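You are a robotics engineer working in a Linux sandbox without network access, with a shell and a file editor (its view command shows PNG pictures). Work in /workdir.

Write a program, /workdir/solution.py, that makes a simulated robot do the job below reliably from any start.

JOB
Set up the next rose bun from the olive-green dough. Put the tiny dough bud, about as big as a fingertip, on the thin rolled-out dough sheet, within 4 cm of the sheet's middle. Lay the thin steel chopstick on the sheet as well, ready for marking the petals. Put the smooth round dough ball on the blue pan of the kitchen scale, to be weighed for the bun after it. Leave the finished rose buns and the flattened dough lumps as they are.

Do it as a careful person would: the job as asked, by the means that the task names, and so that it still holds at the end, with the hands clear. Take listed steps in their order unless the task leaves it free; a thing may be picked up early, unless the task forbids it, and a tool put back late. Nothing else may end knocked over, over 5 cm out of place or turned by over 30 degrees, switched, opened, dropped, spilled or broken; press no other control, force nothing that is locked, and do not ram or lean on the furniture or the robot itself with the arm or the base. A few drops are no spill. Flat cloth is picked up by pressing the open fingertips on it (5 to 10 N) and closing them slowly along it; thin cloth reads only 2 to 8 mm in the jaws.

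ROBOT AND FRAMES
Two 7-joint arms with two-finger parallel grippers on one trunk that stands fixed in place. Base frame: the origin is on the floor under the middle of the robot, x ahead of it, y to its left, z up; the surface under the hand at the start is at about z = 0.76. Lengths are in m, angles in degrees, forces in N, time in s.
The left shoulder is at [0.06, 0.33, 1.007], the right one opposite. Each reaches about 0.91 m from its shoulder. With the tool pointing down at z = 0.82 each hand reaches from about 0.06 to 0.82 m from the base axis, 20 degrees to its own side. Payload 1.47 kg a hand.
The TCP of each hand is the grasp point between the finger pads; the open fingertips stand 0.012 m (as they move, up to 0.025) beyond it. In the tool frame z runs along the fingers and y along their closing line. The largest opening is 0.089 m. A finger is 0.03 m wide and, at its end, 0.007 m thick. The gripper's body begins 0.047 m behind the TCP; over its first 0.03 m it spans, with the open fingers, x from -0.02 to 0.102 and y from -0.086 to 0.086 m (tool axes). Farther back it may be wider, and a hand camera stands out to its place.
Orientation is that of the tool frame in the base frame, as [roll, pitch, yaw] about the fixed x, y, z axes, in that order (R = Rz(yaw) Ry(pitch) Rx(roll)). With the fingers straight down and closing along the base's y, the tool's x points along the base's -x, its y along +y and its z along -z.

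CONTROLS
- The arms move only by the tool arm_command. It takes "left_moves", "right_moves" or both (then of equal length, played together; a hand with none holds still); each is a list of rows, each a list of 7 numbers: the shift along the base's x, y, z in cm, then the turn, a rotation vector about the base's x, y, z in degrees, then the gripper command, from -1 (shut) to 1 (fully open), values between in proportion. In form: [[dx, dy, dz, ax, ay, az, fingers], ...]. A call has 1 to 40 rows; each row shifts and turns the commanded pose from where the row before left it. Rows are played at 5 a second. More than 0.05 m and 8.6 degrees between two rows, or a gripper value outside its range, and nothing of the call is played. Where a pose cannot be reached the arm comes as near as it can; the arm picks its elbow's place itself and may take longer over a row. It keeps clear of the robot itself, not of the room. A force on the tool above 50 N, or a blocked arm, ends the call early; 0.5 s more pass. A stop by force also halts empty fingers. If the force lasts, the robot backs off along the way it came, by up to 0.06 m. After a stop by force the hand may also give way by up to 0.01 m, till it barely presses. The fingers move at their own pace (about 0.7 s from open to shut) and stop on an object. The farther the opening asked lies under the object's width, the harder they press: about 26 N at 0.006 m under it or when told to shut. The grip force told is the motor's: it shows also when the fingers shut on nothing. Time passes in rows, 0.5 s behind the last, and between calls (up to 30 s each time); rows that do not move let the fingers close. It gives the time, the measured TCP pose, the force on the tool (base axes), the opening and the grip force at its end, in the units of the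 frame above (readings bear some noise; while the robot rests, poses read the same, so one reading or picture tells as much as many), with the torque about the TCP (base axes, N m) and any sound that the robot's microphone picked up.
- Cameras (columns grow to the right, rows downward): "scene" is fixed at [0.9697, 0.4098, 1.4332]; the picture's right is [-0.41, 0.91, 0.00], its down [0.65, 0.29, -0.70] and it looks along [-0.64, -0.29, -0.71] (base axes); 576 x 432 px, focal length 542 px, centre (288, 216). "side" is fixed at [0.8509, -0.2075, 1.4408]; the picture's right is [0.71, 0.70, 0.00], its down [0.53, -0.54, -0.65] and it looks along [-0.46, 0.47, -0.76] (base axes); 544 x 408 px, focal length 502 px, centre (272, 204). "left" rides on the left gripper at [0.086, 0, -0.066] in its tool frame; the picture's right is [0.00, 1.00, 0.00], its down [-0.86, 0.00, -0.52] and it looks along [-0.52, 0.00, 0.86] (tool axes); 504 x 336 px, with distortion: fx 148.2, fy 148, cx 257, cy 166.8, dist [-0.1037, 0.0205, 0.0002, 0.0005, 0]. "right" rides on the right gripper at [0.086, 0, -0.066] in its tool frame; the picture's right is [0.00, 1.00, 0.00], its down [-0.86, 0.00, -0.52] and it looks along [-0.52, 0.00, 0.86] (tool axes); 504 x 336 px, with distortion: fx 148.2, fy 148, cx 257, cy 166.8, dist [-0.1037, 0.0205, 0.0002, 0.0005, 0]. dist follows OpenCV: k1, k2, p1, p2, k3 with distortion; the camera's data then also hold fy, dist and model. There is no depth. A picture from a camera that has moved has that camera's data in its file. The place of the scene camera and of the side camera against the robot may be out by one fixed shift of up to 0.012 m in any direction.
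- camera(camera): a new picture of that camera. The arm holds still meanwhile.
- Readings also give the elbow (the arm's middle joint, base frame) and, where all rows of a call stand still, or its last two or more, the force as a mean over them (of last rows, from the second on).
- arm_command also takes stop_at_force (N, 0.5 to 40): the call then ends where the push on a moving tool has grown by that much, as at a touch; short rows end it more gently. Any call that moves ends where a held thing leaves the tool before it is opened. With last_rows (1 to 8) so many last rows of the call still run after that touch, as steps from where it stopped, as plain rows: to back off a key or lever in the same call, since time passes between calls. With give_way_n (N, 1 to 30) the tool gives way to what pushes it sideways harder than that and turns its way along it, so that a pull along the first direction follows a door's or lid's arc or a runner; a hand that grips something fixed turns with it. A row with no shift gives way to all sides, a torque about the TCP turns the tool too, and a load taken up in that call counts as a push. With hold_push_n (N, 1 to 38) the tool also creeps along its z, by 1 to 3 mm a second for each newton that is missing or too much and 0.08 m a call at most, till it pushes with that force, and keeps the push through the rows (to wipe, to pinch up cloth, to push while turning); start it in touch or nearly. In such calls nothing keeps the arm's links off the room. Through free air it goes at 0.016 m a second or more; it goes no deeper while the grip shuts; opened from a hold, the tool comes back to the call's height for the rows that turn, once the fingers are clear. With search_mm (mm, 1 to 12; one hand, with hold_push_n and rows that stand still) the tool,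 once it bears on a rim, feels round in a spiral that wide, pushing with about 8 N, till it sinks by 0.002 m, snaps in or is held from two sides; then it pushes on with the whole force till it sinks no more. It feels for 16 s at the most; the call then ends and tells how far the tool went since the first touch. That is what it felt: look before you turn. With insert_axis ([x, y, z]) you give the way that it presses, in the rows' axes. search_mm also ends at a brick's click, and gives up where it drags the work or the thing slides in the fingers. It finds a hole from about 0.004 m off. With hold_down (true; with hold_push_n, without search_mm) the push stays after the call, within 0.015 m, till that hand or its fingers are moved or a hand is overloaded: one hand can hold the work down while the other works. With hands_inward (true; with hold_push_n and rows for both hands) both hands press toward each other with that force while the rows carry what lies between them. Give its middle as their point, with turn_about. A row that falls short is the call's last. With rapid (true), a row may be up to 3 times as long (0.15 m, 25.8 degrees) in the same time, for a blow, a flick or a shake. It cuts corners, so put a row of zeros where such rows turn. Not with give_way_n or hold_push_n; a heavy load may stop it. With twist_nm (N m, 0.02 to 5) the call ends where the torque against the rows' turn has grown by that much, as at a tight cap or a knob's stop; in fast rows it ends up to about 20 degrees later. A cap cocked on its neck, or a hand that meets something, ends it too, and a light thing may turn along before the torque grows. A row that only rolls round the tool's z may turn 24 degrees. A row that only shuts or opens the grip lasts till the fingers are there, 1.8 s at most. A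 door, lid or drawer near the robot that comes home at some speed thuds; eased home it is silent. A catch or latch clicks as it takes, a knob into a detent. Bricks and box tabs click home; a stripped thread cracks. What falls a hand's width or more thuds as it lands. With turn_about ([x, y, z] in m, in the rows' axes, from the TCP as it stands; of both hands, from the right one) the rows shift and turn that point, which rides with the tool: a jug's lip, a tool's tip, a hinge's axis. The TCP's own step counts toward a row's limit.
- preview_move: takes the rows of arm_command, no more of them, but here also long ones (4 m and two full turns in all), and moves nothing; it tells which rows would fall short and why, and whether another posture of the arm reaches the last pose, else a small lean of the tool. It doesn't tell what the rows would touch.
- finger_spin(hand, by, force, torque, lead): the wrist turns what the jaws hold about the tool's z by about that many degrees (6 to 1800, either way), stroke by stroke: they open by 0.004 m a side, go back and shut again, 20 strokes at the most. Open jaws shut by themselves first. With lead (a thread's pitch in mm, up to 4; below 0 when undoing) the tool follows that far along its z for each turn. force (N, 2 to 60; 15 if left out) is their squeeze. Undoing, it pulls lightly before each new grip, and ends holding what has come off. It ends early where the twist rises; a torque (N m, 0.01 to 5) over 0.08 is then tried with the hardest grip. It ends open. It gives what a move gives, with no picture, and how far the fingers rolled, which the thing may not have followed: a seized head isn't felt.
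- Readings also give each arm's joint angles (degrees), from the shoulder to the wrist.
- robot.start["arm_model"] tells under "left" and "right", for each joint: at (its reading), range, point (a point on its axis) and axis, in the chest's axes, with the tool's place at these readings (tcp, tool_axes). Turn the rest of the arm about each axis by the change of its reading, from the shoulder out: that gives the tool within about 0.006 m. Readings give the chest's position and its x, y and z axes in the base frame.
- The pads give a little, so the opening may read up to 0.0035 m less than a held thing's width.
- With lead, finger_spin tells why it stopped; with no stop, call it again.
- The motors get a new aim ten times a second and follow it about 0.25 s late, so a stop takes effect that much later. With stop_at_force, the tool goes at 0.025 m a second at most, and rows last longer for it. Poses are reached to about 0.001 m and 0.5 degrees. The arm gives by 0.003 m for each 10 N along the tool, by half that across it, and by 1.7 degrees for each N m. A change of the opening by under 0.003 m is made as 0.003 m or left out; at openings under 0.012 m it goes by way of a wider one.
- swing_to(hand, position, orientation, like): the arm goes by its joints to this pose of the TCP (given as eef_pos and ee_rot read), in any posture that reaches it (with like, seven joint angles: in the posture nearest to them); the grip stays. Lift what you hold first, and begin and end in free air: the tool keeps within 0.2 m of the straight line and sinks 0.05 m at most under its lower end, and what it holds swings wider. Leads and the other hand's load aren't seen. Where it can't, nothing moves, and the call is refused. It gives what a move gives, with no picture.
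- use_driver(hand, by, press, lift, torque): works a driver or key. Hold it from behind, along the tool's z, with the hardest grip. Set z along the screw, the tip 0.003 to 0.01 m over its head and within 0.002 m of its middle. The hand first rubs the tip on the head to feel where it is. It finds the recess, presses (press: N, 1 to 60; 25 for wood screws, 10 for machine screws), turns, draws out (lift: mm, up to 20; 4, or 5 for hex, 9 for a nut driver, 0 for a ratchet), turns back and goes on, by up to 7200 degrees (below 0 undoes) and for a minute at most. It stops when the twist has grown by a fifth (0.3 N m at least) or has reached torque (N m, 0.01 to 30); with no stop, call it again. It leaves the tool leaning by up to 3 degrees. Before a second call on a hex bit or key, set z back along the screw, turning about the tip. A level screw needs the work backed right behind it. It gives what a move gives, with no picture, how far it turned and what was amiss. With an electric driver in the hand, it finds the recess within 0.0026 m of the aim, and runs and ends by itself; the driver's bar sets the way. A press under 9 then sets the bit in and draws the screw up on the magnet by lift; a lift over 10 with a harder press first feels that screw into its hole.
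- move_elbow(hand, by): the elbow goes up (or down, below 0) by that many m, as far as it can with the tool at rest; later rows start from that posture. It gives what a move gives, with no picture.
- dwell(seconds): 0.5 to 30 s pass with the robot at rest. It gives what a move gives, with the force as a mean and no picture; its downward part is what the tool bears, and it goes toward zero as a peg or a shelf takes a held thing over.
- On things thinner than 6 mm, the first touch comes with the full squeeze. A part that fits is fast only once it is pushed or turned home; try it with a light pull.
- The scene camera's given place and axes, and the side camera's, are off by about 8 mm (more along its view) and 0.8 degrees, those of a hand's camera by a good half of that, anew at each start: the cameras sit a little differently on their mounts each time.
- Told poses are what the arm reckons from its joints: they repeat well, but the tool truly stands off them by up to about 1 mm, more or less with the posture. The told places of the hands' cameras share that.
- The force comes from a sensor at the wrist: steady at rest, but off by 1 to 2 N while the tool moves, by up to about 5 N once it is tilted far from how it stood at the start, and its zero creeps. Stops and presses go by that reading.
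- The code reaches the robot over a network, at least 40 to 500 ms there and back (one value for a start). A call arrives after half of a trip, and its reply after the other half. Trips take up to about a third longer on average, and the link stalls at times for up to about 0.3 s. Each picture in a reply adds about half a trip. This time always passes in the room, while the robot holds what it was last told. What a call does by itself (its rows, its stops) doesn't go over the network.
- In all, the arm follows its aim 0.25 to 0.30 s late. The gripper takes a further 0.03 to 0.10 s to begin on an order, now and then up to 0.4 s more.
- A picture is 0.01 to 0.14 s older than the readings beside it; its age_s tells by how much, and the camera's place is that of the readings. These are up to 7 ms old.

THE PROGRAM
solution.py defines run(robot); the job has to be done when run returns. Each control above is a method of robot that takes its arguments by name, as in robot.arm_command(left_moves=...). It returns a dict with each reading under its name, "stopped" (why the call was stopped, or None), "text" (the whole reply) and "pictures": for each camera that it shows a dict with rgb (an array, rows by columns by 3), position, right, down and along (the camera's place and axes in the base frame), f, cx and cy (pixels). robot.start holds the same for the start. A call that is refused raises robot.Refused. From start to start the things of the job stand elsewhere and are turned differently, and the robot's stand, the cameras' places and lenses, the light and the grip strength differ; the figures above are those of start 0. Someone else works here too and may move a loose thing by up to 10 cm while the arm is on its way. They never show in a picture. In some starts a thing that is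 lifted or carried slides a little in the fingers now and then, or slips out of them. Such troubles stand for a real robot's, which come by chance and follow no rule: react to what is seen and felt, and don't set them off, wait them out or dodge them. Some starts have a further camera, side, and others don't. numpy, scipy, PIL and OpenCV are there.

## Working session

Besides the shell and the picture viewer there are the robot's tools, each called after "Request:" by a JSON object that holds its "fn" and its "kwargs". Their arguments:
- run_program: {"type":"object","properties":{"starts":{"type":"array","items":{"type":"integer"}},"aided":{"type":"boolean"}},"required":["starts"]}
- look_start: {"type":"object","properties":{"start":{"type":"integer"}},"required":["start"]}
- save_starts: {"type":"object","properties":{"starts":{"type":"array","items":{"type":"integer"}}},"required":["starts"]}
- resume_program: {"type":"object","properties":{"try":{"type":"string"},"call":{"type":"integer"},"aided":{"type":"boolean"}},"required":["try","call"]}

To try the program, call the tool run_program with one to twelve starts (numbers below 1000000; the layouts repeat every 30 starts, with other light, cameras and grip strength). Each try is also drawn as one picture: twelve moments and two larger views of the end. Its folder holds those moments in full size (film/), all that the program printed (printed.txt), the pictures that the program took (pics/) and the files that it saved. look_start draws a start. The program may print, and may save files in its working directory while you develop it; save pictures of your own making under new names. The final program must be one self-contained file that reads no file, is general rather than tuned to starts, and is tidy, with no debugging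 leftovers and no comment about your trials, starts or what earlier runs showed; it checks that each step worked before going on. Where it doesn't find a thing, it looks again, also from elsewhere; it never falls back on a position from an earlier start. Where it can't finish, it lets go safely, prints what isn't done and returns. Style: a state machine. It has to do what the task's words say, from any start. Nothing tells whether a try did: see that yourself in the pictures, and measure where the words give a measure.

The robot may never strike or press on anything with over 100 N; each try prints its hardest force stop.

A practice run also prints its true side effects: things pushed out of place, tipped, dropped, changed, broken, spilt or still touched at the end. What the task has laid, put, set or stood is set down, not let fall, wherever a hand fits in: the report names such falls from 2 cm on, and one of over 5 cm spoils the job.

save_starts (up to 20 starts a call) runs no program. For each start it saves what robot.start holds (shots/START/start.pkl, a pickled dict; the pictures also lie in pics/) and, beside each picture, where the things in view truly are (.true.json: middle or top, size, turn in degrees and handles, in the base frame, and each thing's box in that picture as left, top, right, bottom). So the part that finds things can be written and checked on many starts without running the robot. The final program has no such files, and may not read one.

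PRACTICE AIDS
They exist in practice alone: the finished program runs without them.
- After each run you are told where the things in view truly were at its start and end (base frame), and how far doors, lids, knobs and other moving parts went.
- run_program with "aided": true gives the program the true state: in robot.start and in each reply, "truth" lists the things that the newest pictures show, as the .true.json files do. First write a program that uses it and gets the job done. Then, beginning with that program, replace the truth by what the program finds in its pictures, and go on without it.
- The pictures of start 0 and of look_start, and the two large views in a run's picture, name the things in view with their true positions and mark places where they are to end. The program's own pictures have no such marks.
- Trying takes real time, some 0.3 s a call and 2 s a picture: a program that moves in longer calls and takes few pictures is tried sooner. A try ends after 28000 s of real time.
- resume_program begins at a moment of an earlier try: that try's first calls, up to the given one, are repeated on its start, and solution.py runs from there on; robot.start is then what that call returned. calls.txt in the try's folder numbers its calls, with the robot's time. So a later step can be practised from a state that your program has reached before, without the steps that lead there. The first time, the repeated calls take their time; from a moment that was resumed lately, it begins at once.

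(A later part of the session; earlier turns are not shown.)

```bash
cd /workdir && awk '/FAULT \(.slip., .stick/{f=1} /^FIND dough ball/{f=0} f' runs/013_start13/trace.txt | cut -c1-200 | grep -v "find_round\|find_sheet" | head -70;  awk '/FAULT \(.slip., .ball/{f=1} f' runs/013_start13/trace.txt | cut -c1-200 | grep -v "find_round dough bud\|find_sheet\|find_stick" | head -60
```

```text
   FAULT ('slip', 'stick', 'CARRY', 0.15)
      TRUTH steel chopstick [0.585, 0.013, 0.808] -> [0.56, 0.04, 0.808] 95.0
    rows 2 [-2.6, 2.7, -0.0, -0.0, 0.0, 0.0] w0.0000 | t 144.1 [0.5595, 0.0397, 0.8291] [-180.0, 0.0, -85.3] F [-0.1, -0.2, 0.0] w 0.0057 g 26.8 j7 -48  
      TRUTH steel chopstick [0.56, 0.04, 0.808] -> [0.559, 0.039, 0.776] 95.0
    rows 4 [0.0, 0.0, 0.0, 0.0, 0.0, 0.0] w0.0197 | t 145.8 [0.5596, 0.0397, 0.8292] [-180.0, 0.0, -85.3] F [0.0, 0.0, -0.1] w 0.0199 g 0.1 j7 -48  
    rows 2 [0.0, 0.0, 0.0, 0.0, 0.0, 0.0] w0.0000 | t 147.1 [0.5596, 0.0397, 0.8291] [-180.0, 0.0, -85.3] F [-0.1, -0.1, 0.1] w 0.0 g 22.4 j7 -48  
    rows 14 [-15.4, 16.4, -0.0, 0.0, -0.0, 0.2] w0.0000 | t 157.6 [0.4056, 0.2027, 0.8291] [-180.0, 0.0, -84.9] F [0.1, -0.3, 0.0] w 0.0 g 22.4 j7 -67  
    pic 15_CARRY_chopstick
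LET_GO chopstick
    rows 4 [0.0, 0.0, 0.0, 0.0, 0.0, 0.0] w0.0150 | t 159.6 [0.4056, 0.2026, 0.8291] [-180.0, 0.0, -84.9] F [0.0, -0.2, 0.2] w 0.0147 g 0.0 j7 -67  
SURVEY chopstick
    rows 5 [0.0, 0.0, 4.6, 0.0, 0.0, 0.0] w0.0150 | t 161.3 [0.4053, 0.2028, 0.8757] [-180.0, 0.0, -84.9] F [-0.2, -0.1, 0.0] w 0.0147 g 0.2 j7 -68  
    rows 14 [0.2, -11.0, 4.4, -0.0, 0.0, 84.9] w0.0150 | t 164.8 [0.4075, 0.0919, 0.9198] [180.0, -0.1, 0.0] F [-0.3, -0.3, -0.1] w 0.0147 g 0.2 j7 31  
    pic 16_SURVEY_chopstick
      find_scale -> [0.4453, -0.0332]
      find_stick -> xy [0.5643, 0.0392] z0.760 s0.48 a92.0
      find_stick -> None
FIND chopstick
    rows 2 [0.0, 0.0, 0.0, 0.0, 0.0, 0.0] w0.0150 | t 168.0 [0.4075, 0.092, 0.9198] [180.0, -0.1, 0.0] F [0.0, 0.1, -0.1] w 0.0147 g 0.0 j7 31  
    rows 7 [11.2, -5.3, -4.5, 0.0, 0.1, -0.0] w0.0150 | t 170.1 [0.5199, 0.039, 0.8743] [-180.0, -0.1, 0.0] F [-0.2, 0.0, -0.3] w 0.0147 g 0.1 j7 41  
    pic 17_FIND_chopstick
      find_stick -> xy [0.5554, 0.0391] z0.760 s0.31 a97.5
      find_stick -> None
    rows 7 [-11.3, 5.4, 4.6, -0.0, 0.1, -0.0] w0.0150 | t 173.6 [0.4074, 0.0929, 0.9198] [-180.0, -0.1, 0.0] F [-0.4, -0.1, 0.2] w 0.0147 g 0.1 j7 31  
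    pic 18_FIND_chopstick
      find_stick -> xy [0.5645, 0.0391] z0.760 s0.52 a91.9
      find_stick -> None
    rows 7 [13.0, -6.0, 0.0, -0.0, 0.1, -0.0] w0.0150 | t 177.5 [0.5369, 0.0341, 0.9203] [-179.9, 0.1, 0.1] F [-0.3, -0.3, 0.2] w 0.0147 g 0.1 j7 41  
    pic 19_FIND_chopstick
      find_stick -> xy [0.5551, 0.0511] z0.760 s0.28 a99.0
      find_stick -> None
    rows 7 [0.0, 13.9, -0.0, -0.1, -0.1, -0.1] w0.0150 | t 181.6 [0.5377, 0.173, 0.9195] [-179.9, 0.1, 0.1] F [-0.2, -0.2, 0.1] w 0.0147 g 0.0 j7 22  
    pic 20_FIND_chopstick
      find_stick -> xy [0.5544, 0.0314] z0.760 s0.30 a98.2
      find_stick -> None
    rows 11 [-17.0, -20.0, 0.1, -0.1, -0.1, -0.1] w0.0150 | t 186.6 [0.3678, -0.027, 0.9205] [179.8, 0.1, -0.2] F [-0.3, -0.2, -0.2] w 0.0147 g 0.1 j7 51  
    pic 21_FIND_chopstick
      find_stick -> None
      find_stick -> None
    rows 11 [-0.1, 24.0, -0.0, 0.2, -0.1, 0.2] w0.0150 | t 191.3 [0.3667, 0.2134, 0.9191] [-179.9, -0.1, -0.2] F [-0.1, -0.2, 0.2] w 0.0147 g 0.0 j7 11  
    pic 22_FIND_chopstick
      find_stick -> None
      find_stick -> None
    rows 14 [11.1, -32.0, 0.1, -0.1, 0.1, 0.2] w0.0150 | t 196.8 [0.4775, -0.1074, 0.9204] [-179.9, 0.1, 0.3] F [-0.2, 0.0, 0.1] w 0.0147 g 0.0 j7 58  
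    pic 23_FIND_chopstick
      find_stick -> xy [0.5599, 0.0558] z0.760 s0.43 a95.2
      find_stick -> None
    rows 17 [-0.0, 42.1, -0.0, -0.1, -0.1, -0.3] w0.0150 | t 202.8 [0.4774, 0.3131, 0.9207] [179.7, -0.1, -0.2] F [-0.2, -0.5, 0.0] w 0.0147 g 0.2 j7 0  
    pic 24_FIND_chopstick
      find_stick -> None
    rows 11 [13.0, -21.0, -0.1, 0.3, 0.1, 0.2] w0.0150 | t 207.3 [0.6071, 0.1029, 0.9201] [179.8, 0.1, 0.2] F [-0.4, 0.0, -0.2] w 0.0147 g 0.1 j7 31  
    pic 25_FIND_chopstick
      find_stick -> None
      find_stick -> None
      plan_grasp chopstick -> xy [0.5541, 0.049] yaw-82.5 off0.010
AIM chopstick
    rows 14 [-5.3, -5.4, -4.5, 0.1, -0.2, -82.7] w0.0150 | t 213.0 [0.5538, 0.0489, 0.8746] [-179.9, -0.2, -82.7] F [0.0, -0.2, -0.1] w 0.0147 g 0.1 j7 -38  
    rows 4 [0.0, 0.0, -3.5, 0.2, 0.1, 0.2] w0.0150 | t 214.6 [0.5537, 0.0492, 0.8396] [-179.8, -0.2, -82.7] F [-0.3, -0.1, 0.2] w 0.0147 g 0.1 j7 -36  
    pic 26_AIM_chopstick
      find_stick -> xy [0.559, 0.047] z0.760 s0.51 a95.4
GRASP chopstick
    rows 3 [0.5, 0.0, -1.0, 0.2, 0.2, -1.9] w0.0150 | t 216.2 [0.5595, 0.0494, 0.8301] [179.8, 0.4, -84.2] F [-0.2, 0.0, -0.1] w 0.0147 g 0.1 j7 -37  
    rows 12 [-0.1, -0.0, -3.8, 0.0, 0.0, 0.0] w0.0150 | t 219.3 [0.5586, 0.0498, 0.7918] [179.8, 0.4, -84.2] F [-0.4, -0.2, 0.2] w 0.0147 g 0.1 j7 -36  
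    rows 10 [0.0, -0.1, -1.6, 0.0, 0.0, 0.0] w0.0150 | t 221.2 [0.5588, 0.0489, 0.7855] [179.8, 0.4, -84.2] F [-0.5, -0.2, 0.4] w 0.0147 g 0.0 j7 -35 stopped in row 6 (left hand): the force on the too
    rows 3 [0.0, 0.0, -0.1, 0.0, 0.0, 0.0] w0.0150 | t 222.5 [0.5589, 0.0488, 0.7854] [179.9, 0.4, -84.2] F [-0.5, 0.0, 2.6] w 0.0147 g 0.0 j7 -35  
    rows 2 [0.0, 0.0, 0.0, 0.0, 0.0, 0.0] w0.0000 | t 224.2 [0.5592, 0.0491, 0.785] [179.9, 0.3, -84.1] F [0.4, 0.8, 1.8] w 0.0057 g 26.7 j7 -35  
LIFT chopstick
      TRUTH steel chopstick [0.56, 0.04, 0.776] -> [0.559, 0.04, 0.791] 96.0
    rows 4 [0.0, 0.0, 1.5, 0.0, 0.0, 0.0] w0.0000 | t 225.8 [0.5584, 0.0491, 0.8] [179.9, 0.4, -84.2] F [-0.2, -0.1, 0.0] w 0.0057 g 27.0 j7 -36  
    pic 27_LIFT_chopstick
   FAULT ('slip', 'ball', 'CARRY', 0.42)
      TRUTH dough ball [0.541, 0.1, 0.817] -> [0.509, 0.055, 0.816] None
    rows 3 [-3.2, -4.4, -0.0, -0.0, 0.0, -0.1] w0.0390 | t 280.9 [0.5085, 0.0549, 0.8308] [-180.0, -0.1, 0.3] F [-0.1, -0.3, -0.2] w 0.0376 g 0.2 j7 6  
      TRUTH dough ball [0.509, 0.055, 0.816] -> [0.509, 0.055, 0.774] None
    rows 4 [0.0, 0.0, 0.0, 0.0, 0.0, 0.0] w0.0516 | t 282.7 [0.5086, 0.0549, 0.8308] [-180.0, -0.1, 0.3] F [-0.3, -0.2, 0.3] w 0.0517 g 0.0 j7 6  
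    rows 2 [0.0, 0.0, 0.0, 0.0, 0.0, 0.0] w0.0390 | t 284.0 [0.5086, 0.0549, 0.8308] [-180.0, -0.1, 0.3] F [-0.3, -0.3, 0.0] w 0.0397 g 0.0 j7 6  
    rows 8 [-6.3, -8.9, -0.0, 0.0, -0.0, -0.2] w0.0390 | t 289.8 [0.4454, -0.0338, 0.8306] [-180.0, -0.1, -0.2] F [-0.5, -0.3, -0.1] w 0.0397 g 0.1 j7 18  
    pic 33_CARRY_ball
      dough_in_jaws dough ball -> False
LET_GO dough ball
    rows 4 [0.0, 0.0, 0.0, 0.0, 0.0, 0.0] w0.0580 | t 291.8 [0.4454, -0.0338, 0.8306] [-180.0, -0.1, -0.2] F [-0.2, -0.3, 0.0] w 0.0584 g 0.0 j7 18  
SURVEY dough ball
    rows 5 [0.0, 0.0, 4.4, -0.0, -0.0, 0.0] w0.0580 | t 293.5 [0.4453, -0.0337, 0.8753] [-180.0, -0.1, -0.2] F [-0.1, -0.2, -0.2] w 0.0584 g 0.0 j7 22  
    rows 7 [-3.8, 12.7, 4.5, 0.0, 0.1, 0.2] w0.0580 | t 295.7 [0.4079, 0.093, 0.9194] [179.8, 0.2, -0.2] F [-0.2, -0.2, 0.1] w 0.0584 g 0.1 j7 19  
    pic 34_SURVEY_ball
      find_scale -> [0.4453, -0.0335]
      find_round dough ball -> xy [0.509, 0.0544] z0.760 s0.88 a0.0
      find_round dough ball -> None
FIND dough ball
    rows 2 [0.0, 0.0, 0.0, 0.0, 0.0, 0.0] w0.0580 | t 299.2 [0.408, 0.0929, 0.9196] [179.8, 0.2, -0.2] F [-0.1, -0.3, 0.0] w 0.0584 g 0.1 j7 19  
    rows 5 [5.6, -3.9, -4.5, 0.2, -0.2, 0.2] w0.0580 | t 301.0 [0.4643, 0.0542, 0.8753] [179.9, 0.1, 0.3] F [-0.4, -0.3, 0.1] w 0.0584 g 0.1 j7 52  
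    pic 35_FIND_ball
      find_round dough ball -> xy [0.5086, 0.0547] z0.760 s0.89 a0.0
      find_round dough ball -> None
      plan_grasp dough ball -> xy [0.5086, 0.0547] yaw60.0 off0.000
AIM dough ball
    rows 10 [4.4, 0.0, -0.0, 0.2, -0.0, 59.7] w0.0580 | t 304.1 [0.5084, 0.0553, 0.8749] [-179.7, 0.0, 59.9] F [-0.4, -0.2, 0.4] w 0.0584 g 0.0 j7 106  
    rows 4 [0.0, -0.1, -3.5, -0.2, -0.3, 0.1] w0.0580 | t 305.7 [0.5081, 0.0543, 0.8404] [179.7, -0.2, 59.8] F [-0.4, -0.3, -0.2] w 0.0584 g 0.1 j7 108  
    pic 36_AIM_ball
      find_round dough ball -> xy [0.5084, 0.0543] z0.760 s0.88 a0.0
GRASP dough ball
    rows 3 [0.0, -0.0, -1.0, -0.0, 0.4, 0.2] w0.0580 | t 307.3 [0.5086, 0.054, 0.8295] [-179.8, 0.0, 60.3] F [-0.5, 0.0, -0.1] w 0.0584 g 0.0 j7 109  
    rows 12 [-0.0, 0.0, -3.8, -0.0, -0.0, 0.0] w0.0580 | t 310.5 [0.5085, 0.0548, 0.7918] [-179.9, 0.0, 60.3] F [-0.3, -0.4, 0.5] w 0.0584 g 0.0 j7 112  
    rows 10 [-0.0, -0.1, -1.6, 0.0, 0.0, 0.0] w0.0580 | t 312.6 [0.5088, 0.0542, 0.7815] [-179.9, 0.0, 60.3] F [-0.6, 0.1, 0.7] w 0.0584 g 0.1 j7 113 stopped in row 7 (left hand): the force on the too
    rows 3 [0.0, 0.0, 0.6, 0.0, 0.0, 0.0] w0.0580 | t 313.9 [0.5087, 0.0539, 0.7877] [-179.9, 0.0, 60.3] F [-0.5, -0.2, 0.2] w 0.0584 g 0.1 j7 112  
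    rows 2 [0.0, 0.0, 0.0, 0.0, 0.0, 0.0] w0.0430 | t 315.3 [0.5091, 0.0538, 0.7879] [-179.9, 0.0, 60.4] F [0.8, -0.6, 0.3] w 0.0437 g 0.6 j7 112  
    rows 2 [0.0, 0.0, 0.0, 0.0, 0.0, 0.0] w0.0395 | t 316.6 [0.5091, 0.0541, 0.7878] [179.9, -0.1, 60.5] F [2.1, -0.4, 1.6] w 0.0384 g 1.6 j7 112  
    rows 2 [0.0, 0.0, 0.0, 0.0, 0.0, 0.0] w0.0360 | t 317.9 [0.5088, 0.0542, 0.7875] [-179.9, 0.1, 60.2] F [0.9, -0.2, 1.3] w 0.0359 g 2.1 j7 112  
LIFT dough ball
      TRUTH dough ball [0.51, 0.055, 0.774] -> [0.509, 0.055, 0.788] None
    rows 4 [0.0, 0.0, 1.5, 0.0, 0.0, 0.0] w0.0360 | t 319.5 [0.5082, 0.0541, 0.8023] [-179.8, 0.1, 60.1] F [-0.5, -0.2, -0.5] w 0.0357 g 0.8 j7 111  
    pic 37_LIFT_ball
      dough_in_jaws dough ball -> True
CARRY dough ball
      plan_release dough ball -> xy [0.4453, -0.0335] yaw60.0 off0.000
      way_is_free dough ball -> False
      TRUTH dough ball [0.509, 0.055, 0.788] -> [0.509, 0.055, 0.817] None
    rows 5 [0.0, 0.0, 2.9, 0.0, 0.0, 0.0] w0.0360 | t 321.5 [0.5084, 0.0542, 0.8319] [-179.8, 0.1, 60.1] F [-0.2, -0.3, -0.4] w 0.0357 g 0.2 j7 109  
      TRUTH dough ball [0.509, 0.055, 0.817] -> [0.447, -0.032, 0.816] None
    rows 8 [-6.3, -8.8, -0.0, 0.0, -0.0, -0.1] w0.0360 | t 326.9 [0.4461, -0.0334, 0.8319] [-179.8, 0.1, 60.1] F [-0.4, -0.2, -0.2] w 0.0357 g 0.5 j7 121  
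    pic 38_CARRY_ball
      dough_in_jaws dough ball -> True
      stands_over dough ball -> True
SET_DOWN dough ball
      TRUTH dough ball [0.447, -0.032, 0.816] -> [0.446, -0.032, 0.809] None
    rows 5 [0.0, 0.0, -0.9, 0.0, 0.0, 0.0] w0.0360 | t 329.0 [0.4457, -0.0334, 0.8233] [-179.8, 0.1, 60.1] F [-0.3, 0.0, 0.4] w 0.0357 g 0.4 j7 122  
    rows 4 [0.0, 0.0, 0.0, 0.0, 0.0, 0.0] w0.0402 | t 330.7 [0.4457, -0.0334, 0.8233] [-179.8, 0.1, 60.1] F [-0.4, -0.1, 0.0] w 0.0407 g 0.1 j7 122  
    rows 4 [0.0, 0.0, 0.0, 0.0, 0.0, 0.0] w0.0580 | t 332.4 [0.4457, -0.0334, 0.8232] [-179.8, 0.1, 60.1] F [-0.3, -0.1, 0.1] w 0.0588 g 0.0 j7 122  
    rows 8 [0.0, 0.0, 5.2, 0.0, 0.0, 0.0] w0.0580 | t 334.8 [0.4458, -0.0341, 0.875] [-179.8, 0.1, 60.1] F [-0.4, -0.1, 0.2] w 0.0588 g 0.0 j7 118  
SURVEY dough ball
```

```bash
cd /workdir && wc -l dev/main.py && sed -n 1,330p dev/main.py
```

```text
1043 dev/main.py
"""Set up the next rose bun: bud and chopstick onto the dough sheet, ball onto the scale's pan.

The left hand does the work and its camera does the measuring. A state machine takes the three
things in turn through find, aim, grasp, lift, carry and set down. After each of them, and whenever
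a picture or a reading shows that a step has not worked, it surveys the table anew and goes on
with the first thing that is not in its place. Lengths are in m, angles in degrees, forces in N.
"""
from collections import Counter
from dataclasses import dataclass, replace
from enum import Enum, auto
from itertools import chain

import cv2
import numpy as np
from scipy.ndimage import map_coordinates
from scipy.optimize import minimize
from scipy.spatial.transform import Rotation

# The table and what is on it.
TABLE = 0.76
SHEET_TOP = TABLE + 0.002
PAN_TOP = TABLE + 0.035
PANEL_TOP = TABLE + 0.023
PANEL_DEPTH = 0.055
SHEET_AREA = (0.009, 0.022)
PAN_SIDES = (0.115, 0.165)
STICK_LENGTH = 0.171

# The hand. Its poses are given for the tip, the point between the ends of the shut fingers.
FULL_OPENING = 0.0887
TIP_IN_TOOL = np.array([0.0, 0.0, 0.025])
FINGER_HALF_WIDTH = 0.015
FINGER_THICKNESS = 0.0145
TIP_THICKNESS = 0.006
TIP_ROUNDING = 0.0047
CAMERA_IN_TOOL = np.array([0.086, 0.0, -0.066])
CAMERA_AXES_IN_TOOL = np.array([[0.0, 1.0, 0.0], [-0.8564, 0.0, -0.5163], [-0.5163, 0.0, 0.8564]])

# The arms. A yaw of 0 puts the hand's camera on the far side of the fingers.
SHOULDER = np.array([0.06, 0.33])
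UPRIGHT_REACH = 0.69
WRIST_TO_TIP = 0.272
MAX_LEAN = 30.0
YAW_RANGE = (-150.0, 105.0)
READY_POSITION = (0.45, 0.2, 1.0)
READY_POSTURE = (20, -20, 0, 120, 0, 75, 20)
RIGHT_HAND_PARK = np.array([0.30, -0.32, 1.10])

# Heights of the tip.
WIDE_VIEW = TABLE + 0.215
OVERVIEW = TABLE + 0.135
CLOSE_VIEW = TABLE + 0.09
AIM_ABOVE = 0.055
LOW_CARRY = 0.015
HIGH_CARRY = 0.044

# Where to look from: over the table as a whole, and about a place on it.
WIDE_LOOKOUTS = np.array([(0.45, 0.2), (0.45, 0.0), (0.58, 0.1), (0.33, 0.1), (0.55, 0.35), (0.45, -0.18)])
NEAR_LOOKOUTS = np.array([(-0.03, 0.02), (0.1, -0.04), (0.1, 0.1), (-0.07, -0.1), (-0.07, 0.14),
                          (0.04, -0.18), (0.04, 0.24), (0.17, 0.03)])

BUD_LIMIT = 0.033       # from the sheet's middle: the job's 4 cm less what a picture may be out by
MAX_ATTEMPTS = 7


@dataclass(frozen=True)
class Thing:
    """One of the three things to be moved."""
    name: str
    goal: str
    radius: float
    half_height: float
    opening: float      # of the jaws around it, before the grip and after the release
    grip: float         # opening that holds it; dough keeps any shape that it is squeezed to
    tip_gap: float      # how far the hand rises after touching down beside it
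    clear_score: float  # a sighting that scores less may be a shadow or an edge


BUD = Thing("dough bud", "the middle of the dough sheet", 0.0068, 0.006, 0.028, 0.0118, 0.0015, 0.55)
STICK = Thing("chopstick", "the dough sheet", 0.003, 0.003, 0.015, 0.0, -0.001, 0.38)
BALL = Thing("dough ball", "the scale's pan", 0.0215, 0.015, 0.058, 0.039, 0.006, 0.8)
THINGS = (BUD, STICK, BALL)


@dataclass
class Sighting:
    """Where a thing lies, and on what height; angle is the chopstick's direction."""
    xy: np.ndarray
    surface: float
    score: float
    angle: float = 0.0


@dataclass
class Grasp:
    """A pose of the hand at a thing, whose middle lies offset from the tip towards the camera."""
    xy: np.ndarray
    yaw: float
    offset: float = 0.0


@dataclass
class Patch:
    """A level outline: the sheet or the pan."""
    xy: np.ndarray
    outline: np.ndarray

    def depth_of(self, xy):
        """How far a point lies inside the outline (below zero: outside)."""
        contour = (self.outline * 1000).astype(np.float32)
        return cv2.pointPolygonTest(contour, (float(xy[0] * 1000), float(xy[1] * 1000)), True) / 1000


@dataclass
class Scale:
    """The kitchen scale: its pan, and the outline of its whole body."""
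    pan: Patch
    footprint: np.ndarray


# ---------------------------------------------------------------- geometry

def heading(angle):
    """Unit vector(s) in the plane."""
    angle = np.radians(angle)
    return np.stack([np.cos(angle), np.sin(angle)], -1)


def at_height(xy, z):
    xy = np.asarray(xy, float)
    return np.concatenate([xy, np.full(xy.shape[:-1] + (1,), z)], -1)


def distance(a, b):
    return float(np.linalg.norm(np.subtract(a, b)))


def line_turn(start, end):
    """The shortest turn from one undirected line to another."""
    return (end - start + 90) % 180 - 90


def disc(radius):
    size = 2 * int(round(radius)) + 1
    return cv2.getStructuringElement(cv2.MORPH_ELLIPSE, (size, size))


def blur(image, sigma):
    return cv2.GaussianBlur(image.astype(np.float32), (0, 0), sigma)


def tip_reach(opening):
    """How far the fingertips stand beyond the TCP: the fingers swing on parallel links."""
    link, open_spread = 0.055, 0.0355
    spread = open_spread - (FULL_OPENING - opening) / 2
    return 0.012 + np.sqrt(link ** 2 - spread ** 2) - np.sqrt(link ** 2 - open_spread ** 2)


def pointing_down(yaw):
    return Rotation.from_euler("xyz", [180, 0, yaw], degrees=True)


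def lean_to_reach(xy):
    """The outward lean of the hand, as a rotation vector, that brings a far place within reach."""
    outward = np.asarray(xy) - SHOULDER
    far = np.linalg.norm(outward)
    lean = np.degrees(np.arcsin(np.clip((far - UPRIGHT_REACH) / WRIST_TO_TIP, 0, 1)))
    return min(lean, MAX_LEAN) * np.array([outward[1], -outward[0], 0]) / far


class Grid:
    """A square raster on a level plane; rows run along the base's x, columns along its y."""

    def __init__(self, centre, half_side, step):
        self.step = step
        self.size = 2 * int(half_side / step) + 1
        self.origin = np.asarray(centre[:2], float) - step * (self.size // 2)

    def place(self, cells):
        return self.origin + np.asarray(cells) * self.step

    def points(self):
        return self.place(np.moveaxis(np.indices((self.size, self.size)), 0, -1))

    def read(self, image, xy):
        cells = np.moveaxis((np.asarray(xy) - self.origin) / self.step, -1, 0)
        return map_coordinates(image.astype(np.float32, copy=False), cells, order=1)

    def fill(self, outline):
        mask = np.zeros((self.size, self.size), np.uint8)
        corners = ((outline - self.origin) / self.step)[:, ::-1]
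        cv2.fillPoly(mask, [np.round(corners * 16).astype(np.int32)], 1, shift=4)
        return mask

    def patch(self, contour):
        moments = cv2.moments(contour)
        middle = np.array([moments["m01"], moments["m10"]]) / moments["m00"]
        return Patch(self.place(middle), self.place(contour[:, 0, ::-1]))


class View:
    """A picture of the hand's camera, its colours scaled so that the pale table is about (1, 1, 1).

    shift corrects the camera's place (in its own axes); opening tells where the fingers hide the room.
    """

    def __init__(self, picture, shift, opening):
        u, _, vt = np.linalg.svd(np.array([picture[k] for k in ("right", "down", "along")], float))
        self.axes = u @ vt
        self.shift = np.asarray(shift, float)
        self.opening = opening
        self.eye = np.asarray(picture["position"], float) + self.shift @ self.axes
        self.focal = np.array([picture["f"], picture.get("fy", picture["f"])])
        self.centre = np.array([picture["cx"], picture["cy"]]) - 0.5
        self.distortion = picture.get("dist", np.zeros(5))
        rgb = np.asarray(picture["rgb"], np.float32)
        self.unhidden = self._beside_hand(rgb.shape[:2])
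        brightest = rgb.max(-1)
        pale = (rgb.min(-1) > 0.7 * brightest) & (brightest < 250) & (self.unhidden > 0)
        pale &= brightest > 0.6 * np.percentile(brightest[pale], 90)
        self.colour = rgb / np.median(rgb[pale], axis=0)

    def _beside_hand(self, shape):
        mask = np.ones(shape, np.uint8)
        tip = tip_reach(self.opening)
        inner, outer = self.opening / 2 - 0.002, self.opening / 2 + FINGER_THICKNESS + 0.002
        for side in (-1, 1):
            finger = [(-0.018, 0.018), (side * inner, side * outer), (tip - 0.06, tip)]
            links = [(-0.018, 0.018), (side * inner, side * (outer + 0.04)), (-0.06, tip - 0.05)]
            for box in (finger, links):
                points = np.stack(np.meshgrid(*[np.linspace(*span, 4) for span in box]), -1)
                pixels = self.tool_pixels(points.reshape(-1, 3)).astype(np.int32)
                cv2.fillConvexPoly(mask, cv2.convexHull(pixels), 0)
        body_row = self.tool_pixels(np.array([0.02, 0.0, -0.04]))[1]
        mask[int(body_row):] = 0
        return mask

    def _pixels(self, seen):
        """Column and row of points given in the camera's axes."""
        x, y = np.moveaxis(seen[..., :2] / np.maximum(seen[..., 2:], 1e-3), -1, 0)
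        k1, k2, p1, p2, k3 = self.distortion
        r2 = np.minimum(x * x + y * y, 25.0)
        radial = 1 + r2 * (k1 + r2 * (k2 + r2 * k3))
        bent = np.stack([x * radial + 2 * p1 * x * y + p2 * (r2 + 2 * x * x),
                         y * radial + p1 * (r2 + 2 * y * y) + 2 * p2 * x * y], -1)
        return np.clip(bent * self.focal + self.centre, -1e4, 1e4).astype(np.float32)

    def pixels(self, points):
        return self._pixels((points - self.eye) @ self.axes.T)

    def tool_pixels(self, points, shift=None):
        """Pixels of points that ride with the hand, given in the tool frame."""
        shift = self.shift if shift is None else shift
        return self._pixels((points - CAMERA_IN_TOOL) @ CAMERA_AXES_IN_TOOL.T - shift)

    def colour_at(self, pixels):
        return np.maximum(cv2.remap(self.colour, pixels, None, cv2.INTER_CUBIC, borderMode=cv2.BORDER_REPLICATE), 0)

    def sample(self, xy, z, max_slant=62.0):
        """Colours at a two-dimensional array of places at height z, and which of them are seen."""
        pixels = self.pixels(at_height(xy, z))
        seen = cv2.remap(self.unhidden, pixels, None, cv2.INTER_NEAREST) > 0
        return self.colour_at(pixels), seen & (self.slant(xy, z) < max_slant)

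    def slant(self, xy, z):
        """The angle between the vertical and the line of sight to places at height z."""
        return np.degrees(np.arctan2(np.linalg.norm(xy - self.eye[:2], axis=-1), self.eye[2] - z))

    def footing(self):
        """The middle of the stretch of table that the picture shows well."""
        return self.eye[:2] + 0.6 * (self.eye[2] - TABLE) * self.axes[2, :2]


# ---------------------------------------------------------------- perception

def is_dough(colour):
    r, g, b = np.moveaxis(colour, -1, 0)
    return (b < 0.62 * g) & (g > 0.79 * r) & (g < 1.04 * r) & (g > 0.12)


def is_blue(colour):
    r, g, b = np.moveaxis(colour, -1, 0)
    return (r < 0.75 * b) & (b > 1.08 * g) & (g > r) & (b > 0.3)


def is_bare(colour):
    """Pale and of no strong colour, as the table is."""
    brightest = colour.max(-1)
    return (colour.min(-1) > 0.6 * brightest) & (brightest > 0.3)


def measure_camera_shift(view):
    """The camera's offset on its mount, from the dark fingers' outline; None if that is unclear."""
    tip, inner = tip_reach(view.opening) - TIP_ROUNDING, view.opening / 2
    edges = []
    for side in (-1, 1):
        path = np.array([[FINGER_HALF_WIDTH, side * (inner + TIP_THICKNESS), tip - 0.007],
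                         [FINGER_HALF_WIDTH, side * (inner + TIP_THICKNESS), tip],
                         [FINGER_HALF_WIDTH, side * inner, tip],
                         [-FINGER_HALF_WIDTH, side * inner, tip],
                         [-FINGER_HALF_WIDTH, side * inner, tip - 0.02]])
        for start, end in zip(path, path[1:]):
            run_x, run_y = view.tool_pixels(end) - view.tool_pixels(start)
            outward = side * np.array([-run_y, run_x]) / np.hypot(run_x, run_y)
            edges += [(start + (end - start) * f, outward) for f in np.linspace(0.2, 0.8, 5)]
    points, outward = map(np.array, zip(*edges))
    lit = np.minimum(view.colour.max(-1), 0.6)

    def contrast(shifts, reach):
        pixels = view.tool_pixels(points, shifts[..., None, :])
        outside, inside = (map_coordinates(lit, np.moveaxis((pixels + s * outward)[..., ::-1], -1, 0), order=1)
                           for s in (reach, -reach))
        return (outside - inside).mean(-1)

    steps = np.arange(-0.024, 0.0241, 0.0015)
    shifts = np.stack(np.meshgrid(steps, steps, steps), -1).reshape(-1, 3)
    best = shifts[contrast(shifts, 2.0).argmax()]
    simplex = best + np.vstack([np.zeros(3), 0.001 * np.eye(3)])
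    best = minimize(lambda shift: -contrast(shift, 1.2), best, method="Nelder-Mead",
                    options={"initial_simplex": simplex, "xatol": 5e-5}).x
    return best if contrast(best, 2.5) > 0.25 else None


def whole_outlines(mask, seen):
    """The contours of a mask that no hidden part of the picture cuts off by much."""
    border = cv2.dilate((~seen).astype(np.uint8), disc(3))
    contours = cv2.findContours(mask.astype(np.uint8), cv2.RETR_EXTERNAL, cv2.CHAIN_APPROX_NONE)[0]
    return [c for c in contours if border[c[:, 0, 1], c[:, 0, 0]].mean() < 0.04]
```

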